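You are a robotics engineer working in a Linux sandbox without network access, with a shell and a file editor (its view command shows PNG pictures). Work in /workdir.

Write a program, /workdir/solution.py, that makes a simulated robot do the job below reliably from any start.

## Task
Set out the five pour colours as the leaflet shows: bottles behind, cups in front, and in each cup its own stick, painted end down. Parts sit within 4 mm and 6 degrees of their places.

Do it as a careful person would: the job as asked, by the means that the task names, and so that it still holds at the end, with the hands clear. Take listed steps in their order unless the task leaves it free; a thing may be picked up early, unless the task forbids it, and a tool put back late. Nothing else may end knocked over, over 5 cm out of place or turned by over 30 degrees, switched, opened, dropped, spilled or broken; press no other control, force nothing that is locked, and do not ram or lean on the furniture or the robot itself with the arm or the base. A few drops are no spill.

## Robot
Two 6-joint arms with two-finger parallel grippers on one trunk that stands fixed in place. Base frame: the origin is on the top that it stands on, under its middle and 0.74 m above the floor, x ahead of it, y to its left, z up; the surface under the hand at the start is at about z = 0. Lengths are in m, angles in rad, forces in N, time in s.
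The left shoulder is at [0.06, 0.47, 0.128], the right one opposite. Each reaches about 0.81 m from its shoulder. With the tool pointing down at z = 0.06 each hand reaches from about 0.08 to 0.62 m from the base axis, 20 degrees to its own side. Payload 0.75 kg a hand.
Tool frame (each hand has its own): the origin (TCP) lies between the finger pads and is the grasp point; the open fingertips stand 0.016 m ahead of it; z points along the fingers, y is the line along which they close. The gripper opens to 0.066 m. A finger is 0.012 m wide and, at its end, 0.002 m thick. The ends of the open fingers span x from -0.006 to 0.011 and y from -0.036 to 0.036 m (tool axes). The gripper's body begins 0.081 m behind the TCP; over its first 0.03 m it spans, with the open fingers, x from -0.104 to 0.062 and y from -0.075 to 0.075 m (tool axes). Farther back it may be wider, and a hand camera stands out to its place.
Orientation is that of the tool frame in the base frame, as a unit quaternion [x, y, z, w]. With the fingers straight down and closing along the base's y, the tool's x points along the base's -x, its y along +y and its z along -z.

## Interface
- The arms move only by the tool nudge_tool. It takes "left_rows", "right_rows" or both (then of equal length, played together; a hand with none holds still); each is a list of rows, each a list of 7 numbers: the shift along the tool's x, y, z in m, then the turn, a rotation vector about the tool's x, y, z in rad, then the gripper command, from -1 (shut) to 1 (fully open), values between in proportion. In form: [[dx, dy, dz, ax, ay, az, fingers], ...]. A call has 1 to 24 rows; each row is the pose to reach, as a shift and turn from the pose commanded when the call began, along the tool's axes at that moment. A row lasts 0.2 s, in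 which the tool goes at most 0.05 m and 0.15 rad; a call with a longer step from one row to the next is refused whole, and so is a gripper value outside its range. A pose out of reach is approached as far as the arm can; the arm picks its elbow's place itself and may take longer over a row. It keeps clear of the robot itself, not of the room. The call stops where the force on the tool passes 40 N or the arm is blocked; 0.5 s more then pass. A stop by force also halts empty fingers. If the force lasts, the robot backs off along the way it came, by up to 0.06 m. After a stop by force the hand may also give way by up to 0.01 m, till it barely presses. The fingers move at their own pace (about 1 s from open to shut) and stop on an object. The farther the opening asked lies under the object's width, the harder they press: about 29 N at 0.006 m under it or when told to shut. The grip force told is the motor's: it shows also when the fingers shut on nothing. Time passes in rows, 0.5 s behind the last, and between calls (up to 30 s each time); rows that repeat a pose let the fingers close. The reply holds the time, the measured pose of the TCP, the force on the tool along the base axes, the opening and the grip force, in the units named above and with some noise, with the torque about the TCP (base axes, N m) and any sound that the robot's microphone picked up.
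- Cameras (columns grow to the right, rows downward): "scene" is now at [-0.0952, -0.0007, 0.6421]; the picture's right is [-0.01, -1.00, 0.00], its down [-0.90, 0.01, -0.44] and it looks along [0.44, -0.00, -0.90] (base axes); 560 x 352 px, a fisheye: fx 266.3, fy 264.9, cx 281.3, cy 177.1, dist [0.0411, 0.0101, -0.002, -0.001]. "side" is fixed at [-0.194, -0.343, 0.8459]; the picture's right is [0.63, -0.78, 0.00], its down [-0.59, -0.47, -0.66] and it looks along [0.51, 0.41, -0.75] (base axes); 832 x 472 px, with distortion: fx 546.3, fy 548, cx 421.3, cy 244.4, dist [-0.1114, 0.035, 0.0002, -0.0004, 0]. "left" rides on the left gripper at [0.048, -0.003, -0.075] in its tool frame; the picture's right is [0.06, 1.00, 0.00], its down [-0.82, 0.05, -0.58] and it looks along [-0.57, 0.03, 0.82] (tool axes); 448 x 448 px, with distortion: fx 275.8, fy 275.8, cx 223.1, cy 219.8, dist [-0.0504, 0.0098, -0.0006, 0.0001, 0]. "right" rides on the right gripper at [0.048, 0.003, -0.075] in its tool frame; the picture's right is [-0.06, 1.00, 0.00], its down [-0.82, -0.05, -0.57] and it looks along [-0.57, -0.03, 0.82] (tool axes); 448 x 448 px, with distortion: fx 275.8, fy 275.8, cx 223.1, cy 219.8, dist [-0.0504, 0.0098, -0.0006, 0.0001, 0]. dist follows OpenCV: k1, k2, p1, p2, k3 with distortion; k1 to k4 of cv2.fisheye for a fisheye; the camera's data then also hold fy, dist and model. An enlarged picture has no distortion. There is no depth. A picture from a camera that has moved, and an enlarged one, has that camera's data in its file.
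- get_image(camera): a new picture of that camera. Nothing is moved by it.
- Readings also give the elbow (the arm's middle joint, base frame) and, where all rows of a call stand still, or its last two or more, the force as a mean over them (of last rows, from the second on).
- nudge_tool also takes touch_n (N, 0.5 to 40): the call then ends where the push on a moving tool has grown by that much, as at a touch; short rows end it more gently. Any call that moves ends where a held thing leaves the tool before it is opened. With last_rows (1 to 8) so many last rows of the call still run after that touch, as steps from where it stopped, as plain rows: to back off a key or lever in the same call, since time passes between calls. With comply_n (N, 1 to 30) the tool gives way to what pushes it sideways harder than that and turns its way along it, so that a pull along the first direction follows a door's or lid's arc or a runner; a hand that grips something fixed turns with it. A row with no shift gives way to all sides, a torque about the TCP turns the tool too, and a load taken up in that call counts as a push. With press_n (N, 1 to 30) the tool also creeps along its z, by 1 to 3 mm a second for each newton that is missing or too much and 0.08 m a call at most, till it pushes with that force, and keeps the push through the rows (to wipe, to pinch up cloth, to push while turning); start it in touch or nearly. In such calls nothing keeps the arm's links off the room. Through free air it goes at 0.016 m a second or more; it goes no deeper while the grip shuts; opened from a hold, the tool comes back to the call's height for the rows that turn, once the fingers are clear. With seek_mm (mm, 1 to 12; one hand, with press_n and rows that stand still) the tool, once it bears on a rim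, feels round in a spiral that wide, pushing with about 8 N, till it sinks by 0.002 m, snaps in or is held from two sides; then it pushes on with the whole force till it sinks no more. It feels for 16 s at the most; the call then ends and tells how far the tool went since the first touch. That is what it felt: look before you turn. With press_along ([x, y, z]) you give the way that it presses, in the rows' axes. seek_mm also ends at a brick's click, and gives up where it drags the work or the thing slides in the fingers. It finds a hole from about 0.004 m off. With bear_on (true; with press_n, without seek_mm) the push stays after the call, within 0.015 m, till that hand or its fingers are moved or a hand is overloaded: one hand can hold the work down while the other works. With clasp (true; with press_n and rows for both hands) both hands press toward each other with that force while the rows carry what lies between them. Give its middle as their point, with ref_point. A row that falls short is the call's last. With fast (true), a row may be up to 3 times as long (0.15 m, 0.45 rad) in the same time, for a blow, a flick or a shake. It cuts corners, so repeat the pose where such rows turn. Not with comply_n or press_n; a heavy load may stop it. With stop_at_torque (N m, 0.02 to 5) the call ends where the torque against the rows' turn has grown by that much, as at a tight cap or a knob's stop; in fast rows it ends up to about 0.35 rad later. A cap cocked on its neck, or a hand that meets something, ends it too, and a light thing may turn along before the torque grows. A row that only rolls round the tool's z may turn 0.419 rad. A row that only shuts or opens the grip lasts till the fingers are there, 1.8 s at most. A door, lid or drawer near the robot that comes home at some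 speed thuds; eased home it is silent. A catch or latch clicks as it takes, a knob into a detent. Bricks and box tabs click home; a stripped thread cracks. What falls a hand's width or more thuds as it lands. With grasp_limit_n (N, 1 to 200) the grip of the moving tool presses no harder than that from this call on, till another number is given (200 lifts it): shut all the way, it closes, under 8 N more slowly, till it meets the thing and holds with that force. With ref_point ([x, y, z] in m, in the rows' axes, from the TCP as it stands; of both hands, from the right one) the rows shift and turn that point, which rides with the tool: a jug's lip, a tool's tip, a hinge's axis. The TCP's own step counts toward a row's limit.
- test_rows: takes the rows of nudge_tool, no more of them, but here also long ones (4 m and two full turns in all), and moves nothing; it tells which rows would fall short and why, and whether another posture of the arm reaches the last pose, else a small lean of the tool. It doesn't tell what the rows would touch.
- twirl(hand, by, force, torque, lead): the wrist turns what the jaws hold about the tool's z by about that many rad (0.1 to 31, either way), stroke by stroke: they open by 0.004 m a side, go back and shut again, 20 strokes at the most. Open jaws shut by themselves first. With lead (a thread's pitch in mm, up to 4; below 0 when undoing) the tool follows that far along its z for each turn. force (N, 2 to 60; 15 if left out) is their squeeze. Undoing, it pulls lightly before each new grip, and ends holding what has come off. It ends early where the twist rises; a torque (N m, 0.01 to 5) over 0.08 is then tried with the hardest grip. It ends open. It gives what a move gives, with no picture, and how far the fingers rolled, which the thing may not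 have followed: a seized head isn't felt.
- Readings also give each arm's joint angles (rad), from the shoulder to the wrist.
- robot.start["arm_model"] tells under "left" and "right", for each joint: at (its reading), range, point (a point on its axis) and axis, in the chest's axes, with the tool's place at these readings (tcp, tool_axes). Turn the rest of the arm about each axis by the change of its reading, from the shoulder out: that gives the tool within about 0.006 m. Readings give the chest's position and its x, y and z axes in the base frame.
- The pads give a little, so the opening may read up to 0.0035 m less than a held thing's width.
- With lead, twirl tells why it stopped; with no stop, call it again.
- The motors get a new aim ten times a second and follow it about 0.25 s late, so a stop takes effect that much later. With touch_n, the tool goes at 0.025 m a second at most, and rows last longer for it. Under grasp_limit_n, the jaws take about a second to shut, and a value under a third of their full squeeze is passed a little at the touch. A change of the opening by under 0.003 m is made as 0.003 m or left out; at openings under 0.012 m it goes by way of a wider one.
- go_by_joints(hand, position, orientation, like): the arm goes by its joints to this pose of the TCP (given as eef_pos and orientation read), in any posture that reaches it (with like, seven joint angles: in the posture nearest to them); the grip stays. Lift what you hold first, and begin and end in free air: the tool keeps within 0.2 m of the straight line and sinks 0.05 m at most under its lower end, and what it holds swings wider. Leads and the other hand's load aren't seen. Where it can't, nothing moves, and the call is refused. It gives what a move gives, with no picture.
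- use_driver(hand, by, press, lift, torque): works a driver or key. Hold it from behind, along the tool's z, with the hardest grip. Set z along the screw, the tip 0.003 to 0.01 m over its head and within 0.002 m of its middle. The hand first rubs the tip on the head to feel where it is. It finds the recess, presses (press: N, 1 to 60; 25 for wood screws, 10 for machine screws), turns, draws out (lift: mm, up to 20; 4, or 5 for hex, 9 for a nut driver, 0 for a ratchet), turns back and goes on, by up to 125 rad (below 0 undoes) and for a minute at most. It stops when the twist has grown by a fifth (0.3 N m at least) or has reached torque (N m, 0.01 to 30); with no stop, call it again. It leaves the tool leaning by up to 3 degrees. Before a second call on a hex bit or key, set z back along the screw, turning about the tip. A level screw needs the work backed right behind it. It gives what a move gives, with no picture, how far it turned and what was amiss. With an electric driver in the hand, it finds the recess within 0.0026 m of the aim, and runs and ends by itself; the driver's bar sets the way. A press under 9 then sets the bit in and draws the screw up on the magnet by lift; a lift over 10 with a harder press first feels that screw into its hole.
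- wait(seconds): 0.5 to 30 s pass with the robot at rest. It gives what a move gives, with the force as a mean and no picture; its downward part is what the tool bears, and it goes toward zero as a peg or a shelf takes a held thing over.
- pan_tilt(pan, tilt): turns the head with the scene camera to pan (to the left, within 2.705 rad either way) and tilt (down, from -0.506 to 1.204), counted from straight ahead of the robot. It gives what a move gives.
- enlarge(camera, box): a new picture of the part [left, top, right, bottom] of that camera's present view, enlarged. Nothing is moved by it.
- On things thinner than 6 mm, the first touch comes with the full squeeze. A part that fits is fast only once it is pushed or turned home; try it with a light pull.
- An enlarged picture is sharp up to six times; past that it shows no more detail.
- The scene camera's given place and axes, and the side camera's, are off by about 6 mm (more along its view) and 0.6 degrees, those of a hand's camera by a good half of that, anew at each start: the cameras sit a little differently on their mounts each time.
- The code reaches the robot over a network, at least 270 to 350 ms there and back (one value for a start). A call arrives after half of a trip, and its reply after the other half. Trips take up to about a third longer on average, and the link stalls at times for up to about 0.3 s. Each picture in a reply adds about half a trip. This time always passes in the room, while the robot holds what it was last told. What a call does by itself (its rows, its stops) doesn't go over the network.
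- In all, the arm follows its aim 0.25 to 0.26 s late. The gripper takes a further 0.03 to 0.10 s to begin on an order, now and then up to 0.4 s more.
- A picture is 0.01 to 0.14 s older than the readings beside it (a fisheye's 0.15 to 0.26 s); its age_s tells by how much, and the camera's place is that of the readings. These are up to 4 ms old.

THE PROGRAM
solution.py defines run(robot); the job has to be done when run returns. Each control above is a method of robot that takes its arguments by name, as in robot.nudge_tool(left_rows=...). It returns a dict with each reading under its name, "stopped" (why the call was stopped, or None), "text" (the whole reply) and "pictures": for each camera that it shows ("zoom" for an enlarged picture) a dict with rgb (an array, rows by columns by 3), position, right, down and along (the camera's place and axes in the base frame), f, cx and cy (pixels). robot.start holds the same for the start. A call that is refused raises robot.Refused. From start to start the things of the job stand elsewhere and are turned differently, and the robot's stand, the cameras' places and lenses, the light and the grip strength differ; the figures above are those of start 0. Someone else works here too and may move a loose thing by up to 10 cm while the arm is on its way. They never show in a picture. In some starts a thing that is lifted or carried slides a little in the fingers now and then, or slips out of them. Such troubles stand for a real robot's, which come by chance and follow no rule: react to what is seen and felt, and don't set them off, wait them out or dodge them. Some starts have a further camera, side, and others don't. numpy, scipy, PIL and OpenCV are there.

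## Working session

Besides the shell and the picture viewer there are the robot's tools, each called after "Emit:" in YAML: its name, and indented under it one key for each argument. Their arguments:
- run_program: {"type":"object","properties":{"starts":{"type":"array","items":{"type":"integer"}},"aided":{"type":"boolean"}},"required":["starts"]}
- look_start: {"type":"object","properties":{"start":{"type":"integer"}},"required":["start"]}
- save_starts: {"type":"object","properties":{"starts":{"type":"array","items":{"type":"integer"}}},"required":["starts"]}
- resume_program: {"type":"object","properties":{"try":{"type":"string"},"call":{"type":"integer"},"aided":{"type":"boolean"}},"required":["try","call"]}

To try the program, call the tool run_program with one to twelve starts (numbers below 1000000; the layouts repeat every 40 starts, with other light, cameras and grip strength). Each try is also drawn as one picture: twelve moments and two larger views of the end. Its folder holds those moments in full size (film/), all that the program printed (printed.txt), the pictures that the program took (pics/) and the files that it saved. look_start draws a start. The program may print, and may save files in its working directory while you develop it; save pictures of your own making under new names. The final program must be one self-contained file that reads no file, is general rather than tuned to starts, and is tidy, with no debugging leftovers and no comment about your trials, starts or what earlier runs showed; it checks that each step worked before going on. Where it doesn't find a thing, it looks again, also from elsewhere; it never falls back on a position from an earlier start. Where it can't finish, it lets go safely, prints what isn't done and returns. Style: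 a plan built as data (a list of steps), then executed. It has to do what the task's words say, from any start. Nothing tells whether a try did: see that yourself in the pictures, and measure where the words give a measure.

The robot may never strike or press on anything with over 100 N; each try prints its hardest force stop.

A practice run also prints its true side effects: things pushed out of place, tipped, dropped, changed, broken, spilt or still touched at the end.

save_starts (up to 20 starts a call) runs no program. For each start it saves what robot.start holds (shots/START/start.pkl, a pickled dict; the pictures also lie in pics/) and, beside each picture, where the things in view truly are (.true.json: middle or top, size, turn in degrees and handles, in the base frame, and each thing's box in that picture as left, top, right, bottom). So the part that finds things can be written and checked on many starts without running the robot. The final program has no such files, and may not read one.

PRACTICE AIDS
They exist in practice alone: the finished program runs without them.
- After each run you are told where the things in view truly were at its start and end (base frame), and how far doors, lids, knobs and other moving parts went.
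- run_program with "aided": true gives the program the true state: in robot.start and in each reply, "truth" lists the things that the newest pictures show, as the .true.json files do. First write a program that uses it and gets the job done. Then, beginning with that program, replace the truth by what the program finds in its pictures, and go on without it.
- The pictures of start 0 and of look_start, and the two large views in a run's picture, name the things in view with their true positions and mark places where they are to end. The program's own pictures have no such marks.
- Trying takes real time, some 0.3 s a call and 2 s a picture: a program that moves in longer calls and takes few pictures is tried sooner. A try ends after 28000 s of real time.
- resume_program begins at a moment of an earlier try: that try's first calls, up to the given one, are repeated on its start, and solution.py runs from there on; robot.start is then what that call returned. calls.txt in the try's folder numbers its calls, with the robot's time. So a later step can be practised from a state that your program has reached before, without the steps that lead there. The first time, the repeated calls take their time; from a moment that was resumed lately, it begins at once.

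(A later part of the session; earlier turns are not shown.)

```bash
cd /workdir/dev; cat src/60_finding*
```

```text
# ---------------------------------------------------------------- finding things

HEAD_POSES = [(0.2, 0.92), (0.6, 0.95), (-0.3, 0.95)]
WORK_DEPTH = 0.665
TABLE, TRUNK = box(np.eye(4), [0.3, 0, -0.5], [2, 2, 0.5]), cylinder(np.eye(4), 0, 0.8, 0.05)
BEYOND = box(np.eye(4), [WORK_DEPTH + 0.5, 0, 0], [0.5, 2, 2])
Match = namedtuple("Match", "score thing T view uv")
SURE, LIKELY = 0.55, 0.33


class Head:
    def __init__(self, robot):
        self.robot, self.mount, self.wide = robot, np.eye(4), None

    def view(self, picture):
        return View(picture, camera_pose(picture) @ self.mount, self.wide and self.wide.white)

    def face(self, pan, tilt):
        self.robot.pan_tilt(pan=pan, tilt=tilt)
        self.look()

    def look(self):
        self.wide = self.view(self.robot.get_image(camera="scene")["pictures"]["scene"])
        return self.wide

    def zoom(self, point, radius):
        point = np.asarray(point, float)
        half = int(np.clip(radius * self.wide.f[0] / norm(point - self.wide.eye), 46, self.wide.size.min() / 2 - 2))
        centre = np.clip(self.wide.px(point), half, self.wide.size - 1 - half).astype(int)
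        corners = np.r_[centre - half, centre + half].tolist()
        return self.view(self.robot.enlarge(camera="scene", box=corners)["pictures"]["zoom"])


def flat_poses(xs, ys, yaws):
    x, y, yaw = grid(xs, ys, yaws).T
    return pose(np.c_[x, y, np.zeros_like(x)], about(Z, yaw))


def find_tray(view, around, reach):
    """The tray's pose as that picture has it, within reach of a point; or None."""
    guesses = flat_poses(around[0] + steps(reach[0], 0.005), around[1] + steps(reach[1], 0.005), steps(0.2, 0.025))
    T = best_on_rings(view, guesses, ring_middles())
    fit = fit_outline(view, tray_outline, T, T, [0.01] * 5 + [0.1], reaches=(5, 4, 3, 2, 1.5))
    return fit.T if fit.share > 0.6 else None


def find_card(view):
    """The leaflet's pose, or None."""
    edges = card_outline(None)
    points, across = (np.concatenate([edge[i][::2] for edge in edges]) for i in (0, 2))
    light = cv2.GaussianBlur(view.map("light"), (0, 0), 1.5)
    guesses = flat_poses(np.arange(0.44, 0.72, 0.007), np.arange(-0.2, 0.42, 0.007), steps(0.5, 0.035))
    scores = []
    for part in np.array_split(guesses, 60):
        inside, outside = (view.px(apply(part, points + side * 0.008 * across)) for side in (-1, 1))
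        scores.append((np.clip(sample(light, inside) - sample(light, outside), -0.1, 0.2) * view.holds(outside)).sum(1))
    T = guesses[np.concatenate(scores).argmax()]
    fit = fit_outline(view, card_outline, T, T, [0.02, 0.02, 0.003, 0.005, 0.01, 0.1], reaches=(8, 5, 3, 2))
    return fit.T if fit.share > 0.5 else None


def read_card(view, card):
    """The colours from left to right, or None if the leaflet's pictures do not agree on them."""
    places = np.array([np.linspace(left, right, 5) for left, right in CARD_ROWS])
    uv = view.px(apply(card, on_card(places[:, :, None] + grid(steps(0.004, 0.001), steps(0.004, 0.001)))))
    votes = np.stack([sample(view.paint(colour), uv).mean((0, 2)) for colour in PAINTS], 1)
    columns, colours = linear_sum_assignment(-votes)
    agreed = (votes.argmax(1) == colours) & (votes[columns, colours] > 0.1)
    return [list(PAINTS)[i] for i in colours] if agreed.sum() >= 4 else None


def paint_blobs(view, paint, least):
    """The middles of the largest patches of paint; least is an area in square metres."""
    mask = cv2.morphologyEx((paint > 0.5).astype(np.uint8), cv2.MORPH_OPEN, np.ones((2, 2)))
    _, _, stats, middles = cv2.connectedComponentsWithStats(mask)
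    largest = 1 + np.argsort(-stats[1:, cv2.CC_STAT_AREA])[:8]
    return [middles[i] for i in largest
            if stats[i, cv2.CC_STAT_AREA] > least * view.scale(view.on_level(middles[i], 0.03)) ** 2]


def gaps(thing, T, solids):
    """How far each part of the thing, at each of these poses, is from touching one of the solids."""
    spheres = thing.spheres()
    return distance(apply(T, spheres[:, :3]), solids) - spheres[:, 3]


def climb(score, T):
    """Slides a pose over the table, and turns it unless it is upright, for as long as the score grows."""
    best, turning = score(T), lean_of(T) > 0.2
    for size in (0.006, 0.003, 0.0015):
        for _ in range(6):
            middle = pose(apply(T, Z * 0.04))
            tries = [shifted(T, way * size) for way in (X, -X, Y, -Y)]
            tries += [middle @ pose(R=turn(Z * way * 35 * size)) @ inv(middle) @ T for way in (-1, 1) if turning]
            scores = [score(guess) for guess in tries]
            if max(scores) <= best:
                break
            best, T = max(scores), tries[int(np.argmax(scores))]
    return T


def fallen_poses(view, uv, thing):
    """Groups of like poses in which the thing lies or leans with its paint at that pixel."""
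    for lying, slopes in itertools.product(thing.lying(), ([0], [-0.6, -0.3], [0.3, 0.55], [0.8, 1.1])):
        heading, slope, level = grid(np.arange(24) * np.pi / 12, slopes, PAINT_LEVELS[thing.kind]).T
        R = about(Z, heading) @ about(Y, -slope) @ lying[:3, :3]
        yield from np.split(pose(view.on_level(uv, 0.03) - R[:, :, 2] * level[:, None], R), 6)


def slides(tool, T, reach, step):
    """The poses to which a thing may have slid and swung from T between the fingers."""
    x, z, pitch = grid(steps(0.75 * reach, step), steps(reach, step), steps(20 * reach, 20 * step)).T
    return tool @ pose(np.c_[x, 0 * x, z], about(Y, pitch)) @ inv(tool) @ T


def vessel_in_hand(view, thing, tool, hold, hands):
    """The best fit of a held bottle or cup in the hand's picture: as it was, slid a little, or slid far."""
    def near(T, reach, step, span):
        return snap(view, thing.outline, slides(tool, T, reach, step), hands + thing.own_blockers(T), span)

    def refit(T, reaches=(3, 2, 1.5)):
        spread = [0.004, 0.0006, 0.004, 0.006, 0.08, 0.006]
        return fit_outline(view, thing.outline, T, tool, spread, hands + thing.own_blockers(T), reaches)

    drop, pitch = grid(np.arange(0, 0.055, 0.004), steps(0.8, 0.1)).T
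    far, mask = tool @ pose(R=about(Y, pitch)) @ hold @ pose(-np.outer(drop, Z)), 1 - view.map("robot")
    rough = refit(max(far, key=lambda T: likeness(view, thing, T, mask)[0]), (12, 8, 5))
    fit = refit(near(tool @ hold, 0.002, 0.0005, 1))
    for rival in refit(near(near(tool @ hold, 0.012, 0.0012, 2), 0.002, 0.0005, 1)), refit(rough.T, (5, 3, 2, 1.5)):
        fit = rival if rival.share > fit.share + 0.05 and rival.matched > fit.matched else fit
    return fit


def stick_in_hand(view, stick, tool, hold, hands):
    """The best fit of a held stick in the head's picture, which may be some millimetres off the arm's reckoning."""
    def refit(T):
        shifts = grid(steps(0.0035, 0.0005), steps(0.0035, 0.0005), [0]) @ view.T[:3, :3].T
        T = snap(view, stick.outline, shifted(T, shifts), hands, 1)
        return fit_outline(view, stick.outline, T, tool, [0.002, 0.002, 0.002, 0.015, 0.04, 0.015], hands)

    fit = refit(tool @ hold)
    rival = refit(snap(view, stick.outline, slides(tool, tool @ hold, 0.016, 0.0013), hands, 2))
    return rival if rival.share > fit.share + 0.08 and rival.matched > fit.matched else fit


class Scene:
    """What has been seen of the table, in axes in which it is level; a thing's T is None while held or lost."""

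    def __init__(self, head):
        self.head = head
        self.things = {(kind, colour): Thing(kind, colour) for kind in PAINT_LEVELS for colour in PAINTS}
        self.tray = self.rack = self.card = self.order = None

    def loose_solids(self, *without):
        return [solid for thing in self.things.values() if thing.T is not None and thing not in without
                for solid in thing.solids()]

    def solids(self, *without, hollow=False):
        solids = [TABLE, TRUNK, BEYOND] + self.loose_solids(*without)
        solids += [] if self.tray is None else tray_solids(self.tray, hollow)
        solids += [] if self.card is None else card_solids(self.card)
        return solids + ([] if self.rack is None else [box(self.rack, Z * RACK_TOP / 2, [*RACK_HALF, RACK_TOP / 2])])

    def floor(self, spot):
        on_tray = (abs(apply(inv(self.tray), spot)[:2]) < BOARD_HALF).all()
        return spot * [1, 1, 0] + Z * BOARD_TOP * on_tray

    def lost(self):
        return [thing for thing in self.things.values() if thing.T is None]

    def survey(self):
        for pan, tilt in HEAD_POSES:
            self.head.face(pan, tilt)
            if self.tray is None:
                self.level()
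            if self.tray is not None:
                if self.order is None:
                    self.read_leaflet()
                self.search(self.sweep(), (0.5, 0.4, LIKELY), fallen=False)
            if self.order and not self.lost():
                break
        if self.order is None:
            raise Trouble("the tray or the leaflet was not found")

    def place_rack(self):
        """The rack is taken to be under the sticks that stand in it."""
        feet = np.array([thing.T[:3, 3] for thing in self.things.values()
                         if thing.kind == "stick" and thing.T is not None and lean_of(thing.T) < 0.2])
        if len(feet):
            row = feet[norm((feet - feet[cdist(feet, feet).sum(1).argmin()]) / [0.02, 0.14, 1]) < 1]
            self.rack = pose((row.min(0) + row.max(0)) / 2 * [1, 1, 0], self.tray[:3, :3])

    def level(self):
        """Finds the tray, and corrects the head camera's mount so that the tray lies flat on the table."""
        rough = find_tray(self.head.zoom([0.3, 0.1, 0], 0.42), (0.3, 0.1), (0.1, 0.16))
        if rough is not None:
            view = self.head.zoom(rough[:3, 3], 0.24)
            seen = find_tray(view, rough[:3, 3], (0.015, 0.015))
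            if seen is not None:
                self.tray = pose(seen[:3, 3] * [1, 1, 0], swing(seen[:3, 2], Z) @ seen[:3, :3])
                self.head.mount = self.head.mount @ inv(view.T) @ self.tray @ inv(seen) @ view.T
                self.head.look()

    def read_leaflet(self):
        card = find_card(self.head.zoom([0.62, 0.1, 0.12], 0.5))
        if card is not None:
            view = self.head.zoom(apply(card, on_card([0, CARD_LENGTH / 2])), 0.24)
            self.card = fit_outline(view, card_outline, card, card, [0.005] * 5 + [0.02], reaches=(5, 3, 2)).T
            self.order = read_card(view, self.card)

    def unexplained(self, view, colour):
        """Marks the pixels in which no known thing of that colour is."""
        known = [solid for thing in self.things.values() if thing.colour == colour and thing.T is not None
                 for solid in thing.solids()]
        return cv2.erode(silhouettes(view, known), np.ones((3, 3)))

    def matches(self, view, colour, fallen):
        """For each patch of that paint which no known thing accounts for, the lost things and poses that may explain it."""
        unexplained = self.unexplained(view, colour)
        paint = view.paint(colour) * unexplained
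        for uv, thing in itertools.product(paint_blobs(view, paint, 8e-5), self.lost()):
            spot = view.on_level(uv, 0.04)
            if thing.colour != colour or not (0 < spot[0] < WORK_DEPTH and abs(spot[1]) < 0.75) or self.printed(view, uv):
                continue
            mask = uncovered(view, self.loose_solids(), spot) * unexplained

            def score(T):
                overlap, in_sight = likeness(view, thing, T, mask, paint)
                return overlap * min(in_sight + 0.3, 1) * (0.4 + 0.6 * bareness(view, thing, T, mask))

            for guesses in [self.standing_poses(view, uv, thing), *(fallen_poses(view, uv, thing) if fallen else [])]:
                guess = max(guesses, key=score)
                for T in self.resting_poses(view, thing, climb(score, guess)) if score(guess) > 0.15 else []:
                    fit = self.refit(view, thing, T)
                    value = np.sqrt(score(fit.T) * fit.matched / (fit.visible + 30)) * self.credibility(thing, fit.T)
                    yield Match(value, thing, fit.T, view, uv)

    def printed(self, view, uv):
        """Whether that pixel shows one of the leaflet's pictures."""
        if self.card is None:
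            return False
        corners = on_card([(0.2, 0.035), (-0.2, 0.035), (-0.2, CARD_LENGTH), (0.2, CARD_LENGTH)])
        outline = view.px(apply(self.card, corners)).astype(np.float32)
        return cv2.pointPolygonTest(outline, tuple(map(float, uv)), False) > 0 and view.on_level(uv, 0.07)[0] > self.card[0, 3]

    def standing_poses(self, view, uv, thing):
        feet = [self.floor(view.on_level(uv, z + self.floor(view.on_level(uv, z))[2])) for z in PAINT_LEVELS[thing.kind]]
        return [pose(foot + Z * RACK_FLOOR * (thing.kind == "stick"), self.tray[:3, :3]) for foot in feet]

    def resting_poses(self, view, thing, T):
        """Where along the line of sight the thing comes to rest: on the table, the board, the fittings or the cups."""
        if lean_of(T) < 0.2:
            return [T]
        way = shifted(T, np.outer(np.arange(-0.1, 0.09, 0.001), unit(apply(T, 0.05 * Z) - view.eye)))
        bottles = [other for other in self.things.values() if other.kind == "bottle"]
        supports = [[TABLE], [TABLE, tray_solids(self.tray)[-1]], self.solids(*self.things.values(), hollow=True),
                    self.solids(*bottles, hollow=True)]
        return way[sorted({(gaps(thing, way, solids).min(1) < 0).argmax() for solids in supports})]

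    def credibility(self, thing, T):
        """A thing reaches into nothing and rather rests on the ground; else, unless it is steep, it has both ends borne."""
        gap, along = gaps(thing, T, self.solids(thing, hollow=True)), thing.spheres()[:, 2]
        if self.at_rest(thing, T):
            return float(lean_of(T) < 0.2 or gap.min() > -0.005)
        ends = [gap] if lean_of(T) < 0.6 else [gap[along < along.mean()], gap[along > along.mean()]]
        return 0.88 * all(-0.005 < end.min() < 0.006 for end in ends)

    def at_rest(self, thing, T):
        """Whether the thing stands, or lies level, right on the table or the board."""
        height = gaps(thing, T, [TABLE]).min() - self.floor(apply(T, 0.05 * Z))[2]
        level = abs(lean_of(T) - lean_of(thing.lying()[0])) < 0.06
        return level and abs(height) < 0.005 or lean_of(T) < 0.15 and height < 0.011

    def search(self, views, bars, fallen=True):
        """Accepts the surest matches first, as they explain and hide others; gives those that stay below the last bar."""
        for bar in bars:
            weak = []
            for colour in [colour for colour in PAINTS if any(thing.colour == colour for thing in self.lost())]:
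                weak += self.accept([match for view in views for match in self.matches(view, colour, fallen)], bar)
        return weak

    def accept(self, matches, bar):
        """Gives lost things the poses of their best matches above the bar; the matches still open are given back, best first."""
        def is_open(match):
            return match.thing.T is None and sample(self.unexplained(match.view, match.thing.colour), match.uv) > 0.5

        matches = sorted(matches, key=lambda match: -match.score)
        for match in matches:
            if match.score > bar and is_open(match):
                match.thing.T = match.T
        return [match for match in matches if is_open(match)]

    def sweep(self):
        return [self.head.zoom([0.33, y, 0.03], 0.29) for y in (0.45, 0.1, -0.25)]

    def refit(self, view, thing, T):
        """Fits the thing's outline, moving it only as far as the way it rests allows."""
        frame = pose(T[:3, 3])
        if not self.at_rest(thing, T):
            frame, spread = T @ pose(0.05 * Z), [0.005] * 3 + [0.2, 0.2, 0.1 if thing.kind == "stick" else 0.001]
        elif lean_of(T) > 0.8:
            spread = [0.005, 0.005, 0.0003, 0.005, 0.005, 0.15]
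        elif thing.kind == "stick":
            spread = [0.004, 0.004, 0.001, 0.06, 0.02, 0.02]
        else:
            spread = [0.005, 0.005, 0.0015] + [0.008] * 3
        solids = self.solids(thing)[3:] + thing.own_blockers(T)
        return fit_outline(view, thing.outline, T, frame, spread, solids, (5, 3, 2, 1.5))

    def measure(self, view, thing, T, reach):
        """The thing's pose, if the picture shows it within reach of T."""
        solids, middle = self.solids(thing)[3:], pose(Z * 0.07)
        if self.at_rest(thing, T):
            searches = [(grid(steps(reach, 0.001), steps(reach, 0.001), [0], [0], [0], [0]), 0.6)]
        else:
            searches = [(grid(*[steps(size, size / 5)] * 3, *[steps(10 * size, 5 * size)] * 2, [0]), 150 * size)
                        for size in (reach, reach / 2, reach / 4)]
        for moves, span in searches:
            swings = middle @ pose(R=Rotation.from_rotvec(moves[:, 3:]).as_matrix()) @ inv(middle)
            T = snap(view, thing.outline, shifted(T @ swings, moves[:, :3]), solids + thing.own_blockers(T), span)
        fit = self.refit(view, thing, T)
        mask = uncovered(view, self.loose_solids(thing), fit.T[:3, 3])
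        agrees = likeness(view, thing, fit.T, mask)[0] > 0.15 and bareness(view, thing, fit.T, mask) > 0.3
        return fit.T if fit.share > 0.35 and agrees else None

    def in_cup(self, stick):
        cup = self.things["cup", stick.colour].T
        return stick.kind == "stick" and cup is not None and norm((stick.T - cup)[:2, 3]) < CUP_FOOT_R

    def measure_in_cup(self, stick, cup=None):
        """The stick's pose, if the head sees it lean on the rim of its own cup or that one; to the left is tried first."""
        cup = cup or self.things["cup", stick.colour]
        view = self.head.zoom(apply(cup.T, Z * 0.07), 0.2)
        rim = fit_outline(view, cup.outline, cup.T, cup.T, [0.002] * 3 + [0.001] * 3, tray_solids(self.tray))
        foot, solids, fits = pose(rim.T[:3, 3], self.tray[:3, :3]), cup.solids()[:1], []
        heading, aside, lean = grid(steps(0.18, 0.03), steps(0.06, 0.03), STICK_LEAN + 0.03 + steps(0.06, 0.02)).T
        guesses = pose(R=about(Z, heading)) @ pose(STICK_REST, about(Y, aside)) @ pose(-STICK_REST) @ leaning_stick(lean)
        for sector in np.radians([0, *np.outer(np.arange(20, 181, 20), [1, -1]).ravel()]):
            T = snap(view, stick.outline, foot @ pose(R=about(Z, sector)) @ guesses, solids, 1)
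            fit = fit_outline(view, stick.outline, T, T, [0.002] * 3 + [0.02, 0.02, 0.1], solids)
            painted = cup.colour == stick.colour or likeness(view, stick, fit.T, silhouettes(view, solids))[0] > 0.2
            if fit.share > 0.6 and painted and bareness(view, stick, fit.T) > 0.7:
                fits.append(fit)
                if not sector:
                    break
        return shifted(max(fits, key=lambda fit: fit.share).T, (cup.T - rim.T)[:3, 3]) if fits else None

    def search_cups(self):
        for stick, colour in itertools.product(self.lost(), PAINTS):
            cup = self.things["cup", colour]
            if stick.kind == "stick" and stick.T is None and cup.T is not None and lean_of(cup.T) < 0.2:
                stick.T = self.measure_in_cup(stick, cup)

    def absent(self, view, thing, hands):
        """Whether the picture shows the thing's place clearly, but not the thing."""
        mask = uncovered(view, self.loose_solids(thing) + hands, apply(thing.T, Z * 0.04))
        overlap, in_sight = likeness(view, thing, thing.T, mask)
        return in_sight > 0.6 and overlap < 0.2

    def review(self, hands):
        """Looks whether everything is still where it was; gives the things that are not, found anew or lost."""
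        wide, moved = self.head.look(), []
        for thing in self.things.values():
            if thing.T is not None and not self.in_cup(thing) and self.absent(wide, thing, hands):
                view = self.head.zoom(apply(thing.T, Z * 0.04), 0.19)
                if self.absent(view, thing, hands):
                    thing.T = None
                    self.search([view], [SURE])
                    moved.append(thing)
        return moved
```

```bash
cd /workdir/dev; cat src/70_planning*
```

```text
# ---------------------------------------------------------------- planning grasps and routes

# How a thing is handled: at what heights, how slanted, how turned and how deep in the fingers it may be gripped,
# from how far the hand closes in, how wide it opens to take and to leave it, how wide the grip and how hard;
# and, for a thing too flat to be aimed at, from what height the fingertips feel their way down to it.
Handling = namedtuple("Handling", "heights tilts spin depth approach take leave width squeeze hover", defaults=[0])
STANDING = {
    "bottle": Handling([0.062], (0, 10, 20, 30, 40, 50, 60, 75), 0, 0, 0.065, 0.056, 0.048, 0.031, 16),
    "cup": Handling([0.058], (0, 10, 20, 30, 45, 60), 0, 0, 0.05, 0.066, 0.066, 0.051, 7),
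    "stick": Handling([0.098], (0, 15, -15, 30, -30, 45, -45, 55, -55), 90, 0.006, 0.05, 0.026, 0.03, 0.002, 20),
}
STEEP = np.outer([45, 55, 65, 78, 90, 105, 125], [1, -1]).ravel()
LYING = {
    "bottle": Handling([0.06, 0.072, 0.045, 0.025], STEEP, 0, 0.009, 0.065, 0.047, 0.047, 0.031, 16),
    "cup": Handling([0.056, 0.04], STEEP, 0, 0.004, 0.05, 0.066, 0.066, 0.049, 7),
    "stick": Handling([0.088, 0.102, 0.07, 0.05, 0.03, 0.012], STEEP, 0, 0.015, 0.05, 0.027, 0.027, 0.013, 20, 0.009),
}
ON_EDGE = STANDING["stick"]._replace(heights=LYING["stick"].heights, tilts=STEEP, depth=0.0125)
GIVING = STANDING["stick"]._replace(heights=[0.054], tilts=(62, -62, 70, -70))
TAKING = STANDING["stick"]._replace(heights=[0.104])

# Where a thing is to stand, and the shift from there to where it hovers before it is set down.
Goal = namedtuple("Goal", "T way_in")
Choice = namedtuple("Choice", "cost arm grasp how", defaults=[None] * 3)
FAIR_COST = {"bottle": 1.2, "cup": 1.2, "stick": 3.2}


def cheapest(choices):
    return min(choices, key=lambda choice: choice.cost, default=Choice(np.inf))


def handling(thing, T):
    if lean_of(T) < 0.8:
        return STANDING[thing.kind]
    return ON_EDGE if thing.kind == "stick" and abs(T[2, 1]) > abs(T[2, 0]) else LYING[thing.kind]


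def grasps_of(how):
    """Each grasp as the tool's pose in the thing's axes, with what it costs; a positive tilt lowers the hand's camera."""
    for height, tilt in itertools.product(how.heights, np.radians(how.tilts)):
        R = about(Z, np.radians(how.spin)) @ DOWN @ about(Y, -tilt)
        grasp = pose(Z * height - X * np.sign(tilt) * how.hover, R) @ pose([-PAD_X, 0, -how.depth])
        yield grasp, 1.5 * tilt ** 2 + 30 * abs(height - how.heights[0])


def centred(hold):
    """A thing's pose in tool axes, with its axis brought into the plane midway between the fingers."""
    axis = hold[:3, 2]
    return pose(hold[:3, 3] * [1, 0, 1], swing(axis, unit(axis * [1, 0, 1])) @ hold[:3, :3])


def spins(kind):
    """The turns about its own axis that leave a thing as it was."""
    count = 2 if kind == "stick" else 36
    return pose(R=about(Z, np.arange(count) * 2 * np.pi / count))


def lift_of(thing, T):
    """The shift that takes a thing clear of what it stands in."""
    on_tray = T[2, 3] > BOARD_TOP - 0.003
    if thing.kind == "stick":
        return Z * (0.08 if on_tray else 0.045)
    return Z * (0.045 if on_tray or lean_of(T) > 0.8 else 0.025)


def station_costs(arm, tools, approach, way_in, opening, solids):
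    """What it costs to have the hand at each of these poses, coming along its axis and leaving by way_in."""
    way = [tools @ pose(-Z * approach * share) for share in (0, 0.5, 1)] + [shifted(tools, way_in)]
    q = arm.joints_for(np.stack(way, 1))
    room, costs = leeway(q).min(1), np.full(len(tools), np.inf)
    near = room > -0.06
    if near.any():
        gap = arm.clearance(q[near], hand_spheres(opening), solids).min(1)
        strain = np.interp(room[near], [-0.06, 0.03, 0.3], [4, 0.27, 0]) + abs(q[near, 0]) @ [0, 0, 0, 0.08, 0, 0.1]
        strain += sum(0.5 * np.exp(-(norm((q[near] - mishap) * JOINT_LEVERS).min(1) / 0.06) ** 2) for mishap in arm.mishaps)
        costs[near] = np.where(gap > 0, strain + 0.02 / np.clip(gap, 1e-3, 0.025) - 0.8, np.inf)
    return costs


def station(arm, kind, goal, grasp, opening, solids):
    """The best way round the thing's axis for this grasp at that goal."""
    grasps = spins(kind) @ grasp
    costs = station_costs(arm, goal.T @ grasps, STANDING[kind].approach, goal.way_in, opening, solids)
    return Choice(costs.min(), arm, grasps[costs.argmin()])


def grips(arms, thing, T, how, solids):
    """The arms and grasps that can take the thing from T, cheapest first."""
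    choices = []
    for arm, (grasp, cost) in itertools.product(arms, grasps_of(how)):
        choice = station(arm, thing.kind, Goal(T, lift_of(thing, T)), grasp, how.take, solids)
        if choice.cost < np.inf:
            choices.append(choice._replace(cost=choice.cost + cost, how=how))
    return sorted(choices, key=lambda choice: choice.cost)


def transfer(choices, thing, goal, solids):
    """The best of these grips with which to leave the thing at the goal."""
    best = Choice(np.inf)
    for choice in choices:
        if choice.cost < best.cost:
            cost = choice.cost + station(choice.arm, thing.kind, goal, choice.grasp, choice.how.leave, solids).cost
            best = cheapest([best, choice._replace(cost=cost)])
    return best


def free_spots(thing, near, solids, lying):
    """Open places on the table between the arms, easiest first; a thing that is to lie points its top at a shoulder."""
    spots = grid(np.arange(0.11, 0.5, 0.02), np.arange(-0.24, 0.42, 0.02), [0.0])
    gap = distance(spots + 0.011 * Z, [solid for solid in solids if solid.half[2] < 0.4 or solid.radius])
    reach = cdist(spots, np.array(list(SHOULDERS.values())) * [1, 1, 0]).max(1)
    costs = reach + 2 * np.maximum(0.075 - gap, 0) + 0.1 * norm(spots - near)
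    room, chosen = 0.068 if lying else STANDING[thing.kind].width / 2 + 0.02, []
    for i in np.argsort(costs):
        if gap[i] > room and all(norm(spots[i] - spot) > 0.035 for spot in chosen):
            chosen.append(spots[i])
    if not lying:
        return [Goal(pose(spot), 0.02 * Z) for spot in chosen[:8]]
    ways = [shifted(T, Z * handling(thing, T).hover / 2 - X * 0.05) for T in thing.lying()]
    return [Goal(pose(spot, about(Z, np.arctan2(*(shoulder - spot)[1::-1]))) @ T, 0.02 * Z)
            for spot in chosen[:8] for shoulder in SHOULDERS.values() for T in ways]


def relay(arms, thing, goal, solids, first_leg):
    """The best first leg to an open place from which the thing can be brought on: standing, or else lying the right way."""
    best = Choice(np.inf), None
    for lying in [True] if thing.kind == "stick" else [False, True]:
        for spot in free_spots(thing, goal.T[:3, 3], solids, lying) if best[0].cost > 8 else []:
            choice = first_leg(spot)
            onward = Goal(pose(spot.T[:3, 3] * [1, 1, 0]), spot.way_in) if lying and thing.kind != "stick" else goal
            if choice.cost < best[0].cost:
                how = handling(thing, spot.T)
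                again = grips(arms, thing, spot.T, how._replace(heights=how.heights[:1]), solids)
                cost = choice.cost + transfer(again, thing, onward, solids).cost + 0.8
                best = (choice._replace(cost=cost), spot) if cost < best[0].cost else best
            if best[0].cost < (11 if lying else 1.5):
                break
    return best


def meeting(giver, hold, taker, goal, solids):
    """Where the giver is to offer the stick that it has at hold, and the taker's choice of grasp there."""
    how, best = TAKING, (Choice(np.inf), None)
    x, y, z, yaw, lean = grid([0.16, 0.23, 0.3], np.arange(-0.16, 0.1, 0.05), [0.06, 0.1, 0.14],
                              [-0.4, 0, 0.4, np.pi - 0.4, np.pi, np.pi + 0.4], [-0.3, 0, 0.3]).T
    places = pose(np.c_[x, y, z], about(X, lean) @ about(Z, yaw))
    giving = station_costs(giver, places @ inv(hold), how.approach, 0 * Z, how.leave, solids) + 3 * z + abs(lean) / 3
    giving[distance(places[:, :3, 3], solids) < 0.025] = np.inf
    places, giving = places[giving < np.inf], giving[giving < np.inf]
    spheres = hand_spheres(how.take)
    for either, slant in grasps_of(how) if len(places) else []:
        leaving = station(taker, "stick", goal, either, how.leave, solids).cost + slant / 1.5
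        for grasp in spins("stick") @ either:
            gap = (distance(apply(grasp, spheres[:, :3]), gripper_solids(inv(hold), how.leave)) - spheres[:, 3]).min()
            if gap > 0.003 and leaving < best[0].cost:
                costs = giving + station_costs(taker, places @ grasp, how.approach, 0.03 * Z, how.take, solids)
                cost = costs.min() + leaving + 0.02 / min(gap, 0.025) - 0.8
                if cost < best[0].cost:
                    best = Choice(cost, taker, grasp, how), places[costs.argmin()]
    return best


def route(arm, target, solids, margin):
    """Postures between which the arm can go straight by its joints to the target pose, keeping that margin if it can."""
    ends = np.array([arm.q, arm.joints_for(target)])
    spheres, poses = arm.spheres(), arm.pose_at(ends)
    gaps = arm.clearance(ends, spheres, solids)

    def clear(q):
        allowed = (gaps - 0.002 + 0.25 * cdist(arm.pose_at(q)[:, :3, 3], poses[:, :3, 3])).min(1)
        return arm.clearance(q, spheres, solids) >= np.minimum(allowed, margin)

    sideways = np.r_[[0 * Z], circle(0, 0.06, 8), circle(0, 0.14, 8)]
    detours = np.concatenate([sideways + z * Z for z in (0, 0.025, 0.05, 0.08, 0.12, 0.18)])[1:]
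    bends = grid([0], [-0.1, -0.25], [-0.1, 0, 0.15], [-0.3, 0, 0.3], [-0.3, 0], [0])
    vias = np.concatenate([np.r_[arm.joints_for(shifted(T, detours)), q + bends] for T, q in zip(poses, ends)])
    stops = np.r_[ends, vias[(leeway(vias) > 0) & clear(vias)]]
    heights = np.maximum(arm.pose_at(stops)[:, 2, 3] - poses[:, 2, 3].min(), 0)
    costs = 0.02 + cdist(*[stops * JOINT_LEVERS] * 2) * (1 + (4 if arm.load else 0) * (heights[:, None] + heights))
    queue, reached = [(0.0, 0.0, [0])], set()
    while queue:
        _, cost, way = heapq.heappop(queue)
        if way[-1] in reached:
            continue
        leg = joint_line(*stops[([0] + way)[-2:]], 0.015)
        if clear(leg[len(leg) // 8::4]).all() and clear(leg).all():
            if way[-1] == 1:
                return stops[way]
            reached.add(way[-1])
            for stop, step in enumerate(costs[way[-1]]):
                heapq.heappush(queue, (cost + step + 1.2 * costs[stop, 1], cost + step, way + [stop]))
    if margin < 0.015:
        raise Trouble(f"the {arm.side} arm finds no clear way")
    return route(arm, target, solids, 0.62 * margin)


def viewpoints(arm, aims, tilts, solids, count):
    """Tool poses from which the hand's camera sees these points: the plainest, then others as unlike it as may be."""
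    index, tilt, heading, roll = grid(range(len(aims)), tilts, [-0.7, 0, 0.7], [-1.2, 0, 1.2]).T
    aims = np.asarray(aims)[index.astype(int)]
    outward = np.arctan2(*(aims - SHOULDERS[arm.side])[:, 1::-1].T)
    R = about(Z, outward + heading) @ about(Y, -tilt) @ DOWN @ about(Z, roll)
    tools = pose(aims, R) @ pose([0.03, 0, -0.21])
    q = arm.joints_for(tools)
    good = (leeway(q) > 0.1) & (arm.clearance(q, arm.spheres(), solids) > 0.06)
    tools, q, first = tools[good], q[good], (abs(roll) + tilt + abs(heading) + norm(aims - SHOULDERS[arm.side]))[good]
    chosen = [int(first.argmin())] if good.any() else []
    while 0 < len(chosen) < min(count, len(q)):
        chosen.append(int(cdist(q * JOINT_LEVERS, q[chosen] * JOINT_LEVERS).min(1).argmax()))
    return tools[chosen]


def showings(arm, eye, solids):
    """Tool poses near the present one, nearest first, in which that eye sees the face of the stick in the hand."""
    middle = pose(apply(arm.T @ arm.hold, Z * STICK_L / 2))
    x, y, z, tip, yaw = grid(steps(0.06, 0.06), steps(0.08, 0.08), [0.02, 0.07], steps(0.5, 0.25), steps(1, 0.25)).T
    tools = middle @ pose(np.c_[x, y, z], about(Z, yaw) @ about(Y, tip)) @ inv(middle) @ arm.T
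    q, sticks = arm.joints_for(tools), tools @ arm.hold
    facing = abs((unit(eye - sticks[:, :3, 3]) * sticks[:, :3, 0]).sum(1))
    good = np.flatnonzero((facing > 0.45) & (leeway(q) > 0.05) & (arm.clearance(q, arm.spheres(), solids) > 0.025))
    for i in good[np.argsort(norm((q[good] - arm.q) * JOINT_LEVERS))]:
        sight = np.linspace(apply(sticks[i], np.outer([0, 0.03, 0.06], Z)), eye, 80)[2:50]
        if distance(sight, arm.solids(q[i]) + solids).min() > 0.008:
            yield tools[i]
```

```bash
cd /workdir/dev; cat src/80_job*
```

```text
# ---------------------------------------------------------------- the job

Step = namedtuple("Step", "kind colour column")
SETBACKS, ROUNDS = 5, 4
LOOKOUTS = [(0.1, -0.2, 0), (0.22, -0.2, 0), (-0.1, -0.2, 0), (0, -0.5, 0),
            (0.1, 0.1, 0), (0.22, 0.1, 0), (-0.08, 0.05, 0), (0.1, 0.4, 0)]


def make_plan(scene):
    """Bottles, then cups, then sticks, each in an order that keeps the hands clear of those set out before."""
    plan = [Step("bottle", scene.order[column], column) for column in (2, 3, 1, 4, 0)]
    plan += [Step("cup", scene.order[column], column) for column in (4, 3, 2, 1, 0)]
    sticks = [Step("stick", colour, column) for column, colour in enumerate(scene.order)]
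    places = {step: scene.things[step[:2]].T for step in sticks}
    sticks.sort(key=lambda step: 0 if places[step] is None else places[step][1, 3])
    return plan + sticks[-1:] + sticks[:-1]


class Job:
    def __init__(self, robot):
        self.robot = robot
        self.arms = [Arm(robot, side) for side in SHOULDERS]
        self.head = Head(robot)
        self.scene = Scene(self.head)
        self.sought = []

    def other(self, arm):
        return self.arms[1 - self.arms.index(arm)]

    def holder(self, thing):
        return next((arm for arm in self.arms if arm.load is thing), None)

    def obstacles(self, arm):
        other = self.other(arm)
        return self.scene.solids() + other.solids() + (other.load.solids(other.T @ other.hold) if other.load else [])

    def arm_solids(self):
        return [solid for arm in self.arms for solid in arm.solids()]

    def goal_of(self, step):
        tray, socket = self.scene.tray, socket_centre("bottle" if step.kind == "bottle" else "cup", step.column)
        if step.kind != "stick":
            return Goal(tray @ pose(socket), Z * (RINGS[step.kind].top - BOARD_TOP + 0.008))
        if self.is_done(step._replace(kind="cup")):
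            socket[:2] = apply(inv(tray), self.scene.things["cup", step.colour].T[:3, 3])[:2]
        return Goal(tray @ pose(socket + [0, -0.002, 0.0015]) @ leaning_stick(), tray[:3, :3] @ [0, 0.012, 0.075])

    # ---- getting about

    def travel(self, arm, T, margin=0.022):
        stops = route(arm, T, self.obstacles(arm), margin)
        arm.follow(np.concatenate([np.r_[joint_line(a, b, 0.03), [b]] for a, b in zip(stops, stops[1:])]))
        if norm(arm.miss(T)) > 0.015:
            raise Trouble(f"the {arm.side} arm has not got to where it was sent")

    def park(self, *arms):
        for arm in arms:
            T = pose(SHOULDERS[arm.side] * [0, 1.1, 0] + [0.25, 0, 0.28], DOWN)
            if norm(arm.miss(T)) > 0.05:
                self.travel(arm, T, 0.035)

    def prepare(self):
        self.park(*self.arms)
        if self.scene.order is None:
            self.scene.survey()
        for arm in self.arms:
            if len(arm.sightings) < 3:
                self.calibrate(arm)
                self.park(arm)
        if self.scene.lost():
            self.locate()
        self.scene.place_rack()
        return True

    def calibrate(self, arm):
        mounted = arm.find_fingers(arm.look())
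        columns = apply(self.scene.tray, np.outer(steps(2, 1) * -PITCH, Y))
        for T in viewpoints(arm, columns, [0.15, 0.55], self.obstacles(arm), 9):
            self.travel(arm, T, 0.05)
            view = arm.look()
            mounted = mounted or arm.find_fingers(view)
            arm.learn(view, self.scene.tray, self.scene.loose_solids())
            if mounted and len(arm.sightings) >= 5:
                return
        if len(arm.sightings) < 3:
            raise Trouble(f"the {arm.side} hand's camera does not find the tray")

    # ---- looking

    def look_at_load(self, arm, view=None):
        """Finds again how the thing sits between the fingers; gives None if it is out of sight, else whether it is there."""
        thing, T = arm.load, arm.T
        if thing.kind == "stick":
            # A stick is edge-on to the hand's camera, so the head looks at it.
            view = self.head.zoom(apply(T @ arm.hold, Z * STICK_L / 2), 0.1)
            fit, least, enough = stick_in_hand(view, thing, T, centred(arm.hold), self.arm_solids()), 36, 0.6
        else:
            hands = gripper_solids(T, arm.width)[:-1]
            fit, least, enough = vessel_in_hand(view or arm.look(), thing, T, centred(arm.hold), hands), 24, 0.35
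        if fit.visible < least:
            return None
        if fit.share > enough:
            arm.hold = inv(T) @ fit.T
        return fit.share > enough

    def find_hold(self, arm):
        """As look_at_load; but a stick that the head does not see is turned toward it for that and brought back."""
        seen, here = self.look_at_load(arm), arm.T
        if not seen and arm.load.kind == "stick":
            for T in itertools.islice(showings(arm, self.head.wide.eye, self.obstacles(arm)), 0, 21, 20):
                self.travel(arm, T)
                seen = self.look_at_load(arm)
                if seen:
                    break
            self.travel(arm, here)
        return seen

    def check_hold(self, arm):
        if self.find_hold(arm) is False:
            raise Trouble(f"{arm.load} has shifted in the hand")

    def review(self):
        moved = self.scene.review(self.arm_solids())
        if moved:
            raise Trouble(f"{moved[0]} is not where it was")

    def look_down(self, spot):
        """A picture of that spot from above, by the nearer hand that can take one; or none."""
        for arm in sorted(self.arms, key=lambda arm: norm(spot - SHOULDERS[arm.side])):
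            arm.opening = FULL_OPEN
            for T in viewpoints(arm, [spot], [-0.27, 0.1, 0.45], self.scene.solids(), 1):
                self.park(self.other(arm))
                self.travel(arm, T, 0.04)
                return [arm.look()]
        return []

    def locate(self):
        """Looks for what is lost: with the head, then from above where the head saw something like it, then all over."""
        scene, hints = self.scene, []
        self.park(*self.arms)
        for pan, tilt in HEAD_POSES:
            if scene.lost():
                self.head.face(pan, tilt)
                hints = scene.accept(hints + scene.search(scene.sweep(), [SURE]), SURE)
                scene.search_cups()
        self.head.face(*HEAD_POSES[0])
        best = {match.thing: match.view.on_level(match.uv, 0.02) for match in hints[::-1]}
        try:
            for spot in [*best.values(), *apply(scene.tray, LOOKOUTS)]:
                if scene.lost():
                    hints += scene.search(self.look_down(spot), [SURE])
        finally:
            scene.accept(hints, LIKELY)
            self.sought = scene.lost()
        self.park(*self.arms)

    # ---- skills

    def approach(self, arm, T, choice):
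        arm.opening = choice.how.take
        self.travel(arm, T @ choice.grasp @ pose(-Z * choice.how.approach))

    def take(self, arm, thing, T, choice):
        """From the pose before it, closes in on the thing that is at T and shuts the fingers on it."""
        how, tool = choice.how, T @ choice.grasp
        arm.glide(tool @ pose(-Z * how.approach * 0.8), tool)
        arm.settle(tool, tool[:3, 2], 0.002)
        if norm(arm.miss(tool)) > 0.007:
            raise Trouble(f"the {arm.side} hand does not get to {thing}")
        if how.hover:
            arm.pinch(T[:3, 0] * np.sign(T[:3, 0] @ tool[:3, 2]), how.squeeze)
        else:
            arm.set_fingers(0, grasp_limit_n=how.squeeze)
        if arm.empty:
            thing.T = None
        if arm.empty or abs(arm.width - how.width) > 0.007:
            raise Trouble(f"the fingers shut to {arm.width:.3f} m, which is not {thing}")
        arm.load, arm.hold, arm.how, thing.T = thing, centred(inv(arm.T) @ T), how, None

    def pick(self, thing, choice):
        arm = choice.arm
        self.park(self.other(arm))
        self.approach(arm, thing.T, choice)
        self.review()
        if thing.kind != "stick" or choice.how is LYING["stick"]:
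            view = arm.look()
            thing.T = self.scene.measure(view, thing, thing.T, 0.012)
            if thing.T is None:
                self.scene.search([view], [SURE])
                raise Trouble(f"{thing} is not where it was")
        lift = lift_of(thing, thing.T)
        self.take(arm, thing, thing.T, choice)
        arm.glide(shifted(arm.T, lift))
        self.check_hold(arm)

    def release(self, arm):
        arm.load = None
        arm.set_fingers(max(arm.how.leave, min(arm.width + 0.016, FULL_OPEN)))
        arm.glide(arm.T @ pose(-Z * arm.how.approach))

    def leave(self, arm):
        """Lets go, and looks where a thing that stands has come to rest; one that lies may roll, and counts as lost."""
        thing, T = arm.load, arm.T @ arm.hold
        self.release(arm)
        if lean_of(T) > 0.8:
            return
        if thing.kind != "stick":
            upright = pose(self.scene.floor(T[:3, 3]), swing(T[:3, 2], Z) @ T[:3, :3])
            thing.T = self.scene.measure(arm.look(), thing, upright, 0.004)
        elif self.scene.things["cup", thing.colour].T is not None:
            self.park(*self.arms)
            thing.T = self.scene.measure_in_cup(thing)

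    def lower(self, arm, poses):
        """Takes the load down through these poses; tells whether it got to the last without bearing on something."""
        for T in poses:
            arm.glide(T)
            if arm.miss(T, arm.hold[:3, 3])[2] < -0.006:
                return False
        return True

    def place(self, arm, goal, grasp):
        """Sets the thing down at the goal; grasp tells from which side."""
        thing, target = arm.load, goal.T @ grasp @ arm.hold
        self.travel(arm, shifted(target @ inv(arm.hold), goal.way_in + 0.01 * Z))
        if thing.kind == "stick":
            self.check_hold(arm)
        for attempt in range(4):
            view = arm.look()
            if self.look_at_load(arm, view) is False and thing.kind != "stick":
                raise Trouble(f"{thing} has shifted in the hand")
            arm.learn(view, self.scene.tray, self.scene.loose_solids() + thing.solids(arm.T @ arm.hold))
            T, foot = target @ inv(arm.hold), arm.hold[:3, 3]
            above = shifted(T, goal.way_in)
            if attempt and norm(arm.miss(above, foot)) < 0.004:
                break
            arm.glide(above)
        arm.settle(above, goal.way_in, 0.0018, foot)
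        if not self.lower(arm, [shifted(T, goal.way_in / 2), T]):
            raise Trouble(f"{thing} does not go down")
        if thing.kind == "stick":
            arm.settle(T, goal.way_in, 0.0013, foot)
        self.leave(arm)

    def put_aside(self, arm):
        """Frees the hand by lowering what it holds onto an open part of the table until it bears."""
        ways = [True, False] if arm.load.kind == "stick" else [False, True]
        for spot in (spot for lying in ways for spot in free_spots(arm.load, arm.T[:3, 3], self.scene.solids(), lying)):
            choice = self.leaving(arm, spot._replace(way_in=0.05 * Z))
            if choice.cost < np.inf:
                poses = shifted(spot.T @ choice.grasp, np.outer(np.linspace(0.05, 0, 6), Z))
                self.travel(arm, poses[0])
                self.lower(arm, poses[1:])
                return self.leave(arm)
        raise Trouble(f"there is no open place to put {arm.load} down")

    def hand_over(self, giver, place, choice):
        taker, stick = choice.arm, giver.load
        self.travel(giver, place @ inv(giver.hold))
        self.check_hold(giver)
        T = giver.T @ giver.hold
        self.approach(taker, T, choice)
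        self.take(taker, stick, T, choice)
        self.release(giver)
        self.park(giver)
        self.check_hold(taker)

    # ---- deciding

    def fetch(self, thing, goal):
        if thing.kind == "stick":
            self.park(*self.arms)
        self.review()
        if thing.kind == "stick" and not self.scene.in_cup(thing):
            T = self.scene.measure(self.head.zoom(apply(thing.T, Z * 0.05), 0.12), thing, thing.T, 0.005)
            thing.T = thing.T if T is None else T
        solids, how = self.scene.solids(thing), handling(thing, thing.T)
        choices = grips(self.arms, thing, thing.T, how, solids)
        choice = transfer(choices, thing, goal, solids)
        if choice.cost > FAIR_COST[thing.kind]:
            if how is STANDING["stick"]:
                giving = cheapest(grips(self.arms[1:], thing, thing.T, GIVING, solids))
                other = giving._replace(cost=giving.cost + 0.8)
            else:
                other, _ = relay(self.arms, thing, goal, solids, lambda spot: transfer(choices, thing, spot, solids))
            choice = cheapest([choice, other])
        if choice.cost < np.inf:
            self.pick(thing, choice)
        elif not self.make_room(thing):
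            thing.T = None
            raise Trouble(f"no hand can get at {thing}")

    def make_room(self, thing):
        """Sets aside one of the bottles or empty cups that keep the hands from the thing; tells whether that may help."""
        scene, middle = self.scene, apply(thing.T, 0.05 * Z)
        filled = [stick.colour for stick in scene.things.values() if stick.T is not None and scene.in_cup(stick)]
        others = [other for other in scene.things.values() if other is not thing and other.T is not None
                  and (other.kind == "bottle" or other.kind == "cup" and other.colour not in filled)]
        others.sort(key=lambda other: norm(other.T[:3, 3] - middle))
        for count in range(1, min(len(others), 4) + 1):
            if grips(self.arms, thing, thing.T, handling(thing, thing.T), scene.solids(thing, *others[:count])):
                other = others[count - 1]
                solids = scene.solids(other)
                choices = grips(self.arms, other, other.T, handling(other, other.T), solids)
                for spot in free_spots(other, middle, solids + [cylinder(pose(middle), -0.05, 0.05, 0.12)], False):
                    choice = transfer(choices, other, spot, solids)
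                    if choice.cost < 8:
                        self.pick(other, choice)
                        self.place(choice.arm, spot, self.leaving(choice.arm, spot).grasp)
                        return True
        return False

    def leaving(self, arm, goal):
        return station(arm, arm.load.kind, goal, inv(arm.hold), arm.how.leave, self.obstacles(arm))

    def deliver(self, arm, goal):
        """Sets the load down at the goal or, where that is too hard, passes it on."""
        self.park(self.other(arm))
        thing, choice, solids = arm.load, self.leaving(arm, goal), self.scene.solids()
        if thing.kind == "stick" and choice.cost > FAIR_COST["stick"]:
            taking, place = meeting(arm, arm.hold, self.other(arm), goal, solids)
            if taking.cost < choice.cost:
                return self.hand_over(arm, place, taking)
        if choice.cost > FAIR_COST[thing.kind]:
            aside, spot = relay(self.arms, thing, goal, solids, lambda spot: self.leaving(arm, spot))
            if aside.cost < choice.cost:
                choice, goal = aside, spot
        if choice.cost == np.inf:
            raise Trouble(f"there is no open place to put {thing} down")
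        self.place(arm, goal, choice.grasp)

    def is_done(self, step):
        T, goal = self.scene.things[step[:2]].T, self.goal_of(step).T
        if T is None:
            return False
        shift, lean = (0.01, 0.2) if step.kind == "stick" else (0.005, 0.1)
        return norm(apply(T, 0.05 * Z) - apply(goal, 0.05 * Z)) < shift and norm(T[:3, 2] - goal[:3, 2]) < lean

    def advance(self, step):
        """Does the next thing that the step needs; tells whether the step is done."""
        thing, goal = self.scene.things[step[:2]], self.goal_of(step)
        loaded = [arm for arm in self.arms if arm.load]
        if self.holder(thing):
            self.deliver(self.holder(thing), goal)
        elif loaded:
            self.put_aside(loaded[0])
        elif thing.T is None or set(self.scene.lost()) - set(self.sought):
            self.locate()
            if thing.T is None:
                raise Trouble(f"{thing} is not found")
        else:
            self.fetch(thing, goal)
        return self.is_done(step)

    # ---- setbacks

    def recover(self):
        """Finds out what the hands still hold, and draws them back from whatever they are near."""
        reply = self.robot.wait(seconds=1.5)
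        for arm in self.arms:
            arm.note(reply)
            arm.mishaps.append(arm.q)
            try:
                if arm.load and not arm.empty:
                    self.secure(arm)
                    continue
                arm.load = None
                if arm.opening == 0:
                    arm.set_fingers(min(arm.width + 0.025, FULL_OPEN))
                if arm.T[2, 3] < 0.17:
                    arm.glide(arm.T @ pose(-0.05 * Z))
            except (Trouble, self.robot.Refused) as trouble:
                print(f"While drawing back: {trouble}")

    def secure(self, arm):
        """Leaves the load where it is if it stands; else lifts it clear, and puts it aside if the hold is not seen."""
        stick, seen = arm.load.kind == "stick", self.look_at_load(arm)
        T = arm.T @ arm.hold
        height = T[2, 3] - self.scene.floor(T[:3, 3])[2]
        if seen and not stick and height < 0.004 and lean_of(T) < 0.15:
            return self.leave(arm)
        rise = (0.08 if stick else 0.04) - height
        if rise > 0.005:
            arm.glide(shifted(arm.T, min(rise, 0.045) * Z))
        if not seen and self.find_hold(arm) is False:
            self.put_aside(arm)

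    def persist(self, what, action):
        """Repeats the action till it tells that it is finished, recovering from a few setbacks on the way."""
        setbacks = 0
        for _ in range(4 * SETBACKS):
            try:
                if action():
                    return True
            except (Trouble, self.robot.Refused) as trouble:
                print(f"{what}: {trouble}")
                self.recover()
                setbacks += 1
                if setbacks == SETBACKS:
                    break
        return False

    def is_ready(self, step):
        """Whether a stick's cup is in its place, or nothing else is in the place of a bottle or cup."""
        if step.kind == "stick":
            return self.is_done(step._replace(kind="cup"))
        thing = self.scene.things[step[:2]]
        return distance(apply(self.goal_of(step).T, thing.spheres()[:, :3]), self.scene.loose_solids(thing)).min() > 0.002

    def carry_out(self, step):
        if not self.is_done(step) and self.is_ready(step):
            self.persist(f"{step.colour} {step.kind}", lambda: self.advance(step))

    def inspect(self):
        """Empties the hands, clears them away and looks the whole table over."""
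        for arm in self.arms:
            if arm.load:
                self.put_aside(arm)
        self.park(*self.arms)
        self.scene.review(self.arm_solids())
        for thing in self.scene.things.values():
            if thing.T is not None and self.scene.in_cup(thing):
                thing.T = self.scene.measure_in_cup(thing)
        return True


def run(robot):
    job = Job(robot)
    if not job.persist("getting ready", job.prepare):
        print("Not done: nothing has been set out.")
        return
    plan = make_plan(job.scene)
    for attempt in range(ROUNDS):
        for step in plan:
            # Sticks would be in the way of bottles and cups, so those that are missing get a second try first.
            missing = any(other.kind != "stick" and not job.is_done(other) for other in plan)
            if attempt or step.kind != "stick" or not missing:
                job.carry_out(step)
        job.persist("looking over", job.inspect)
        undone = [step for step in plan if not job.is_done(step)]
        if not undone:
            break
    for step in undone:
        print(f"Not done: the {step.colour} {step.kind} is not in its place.")
```

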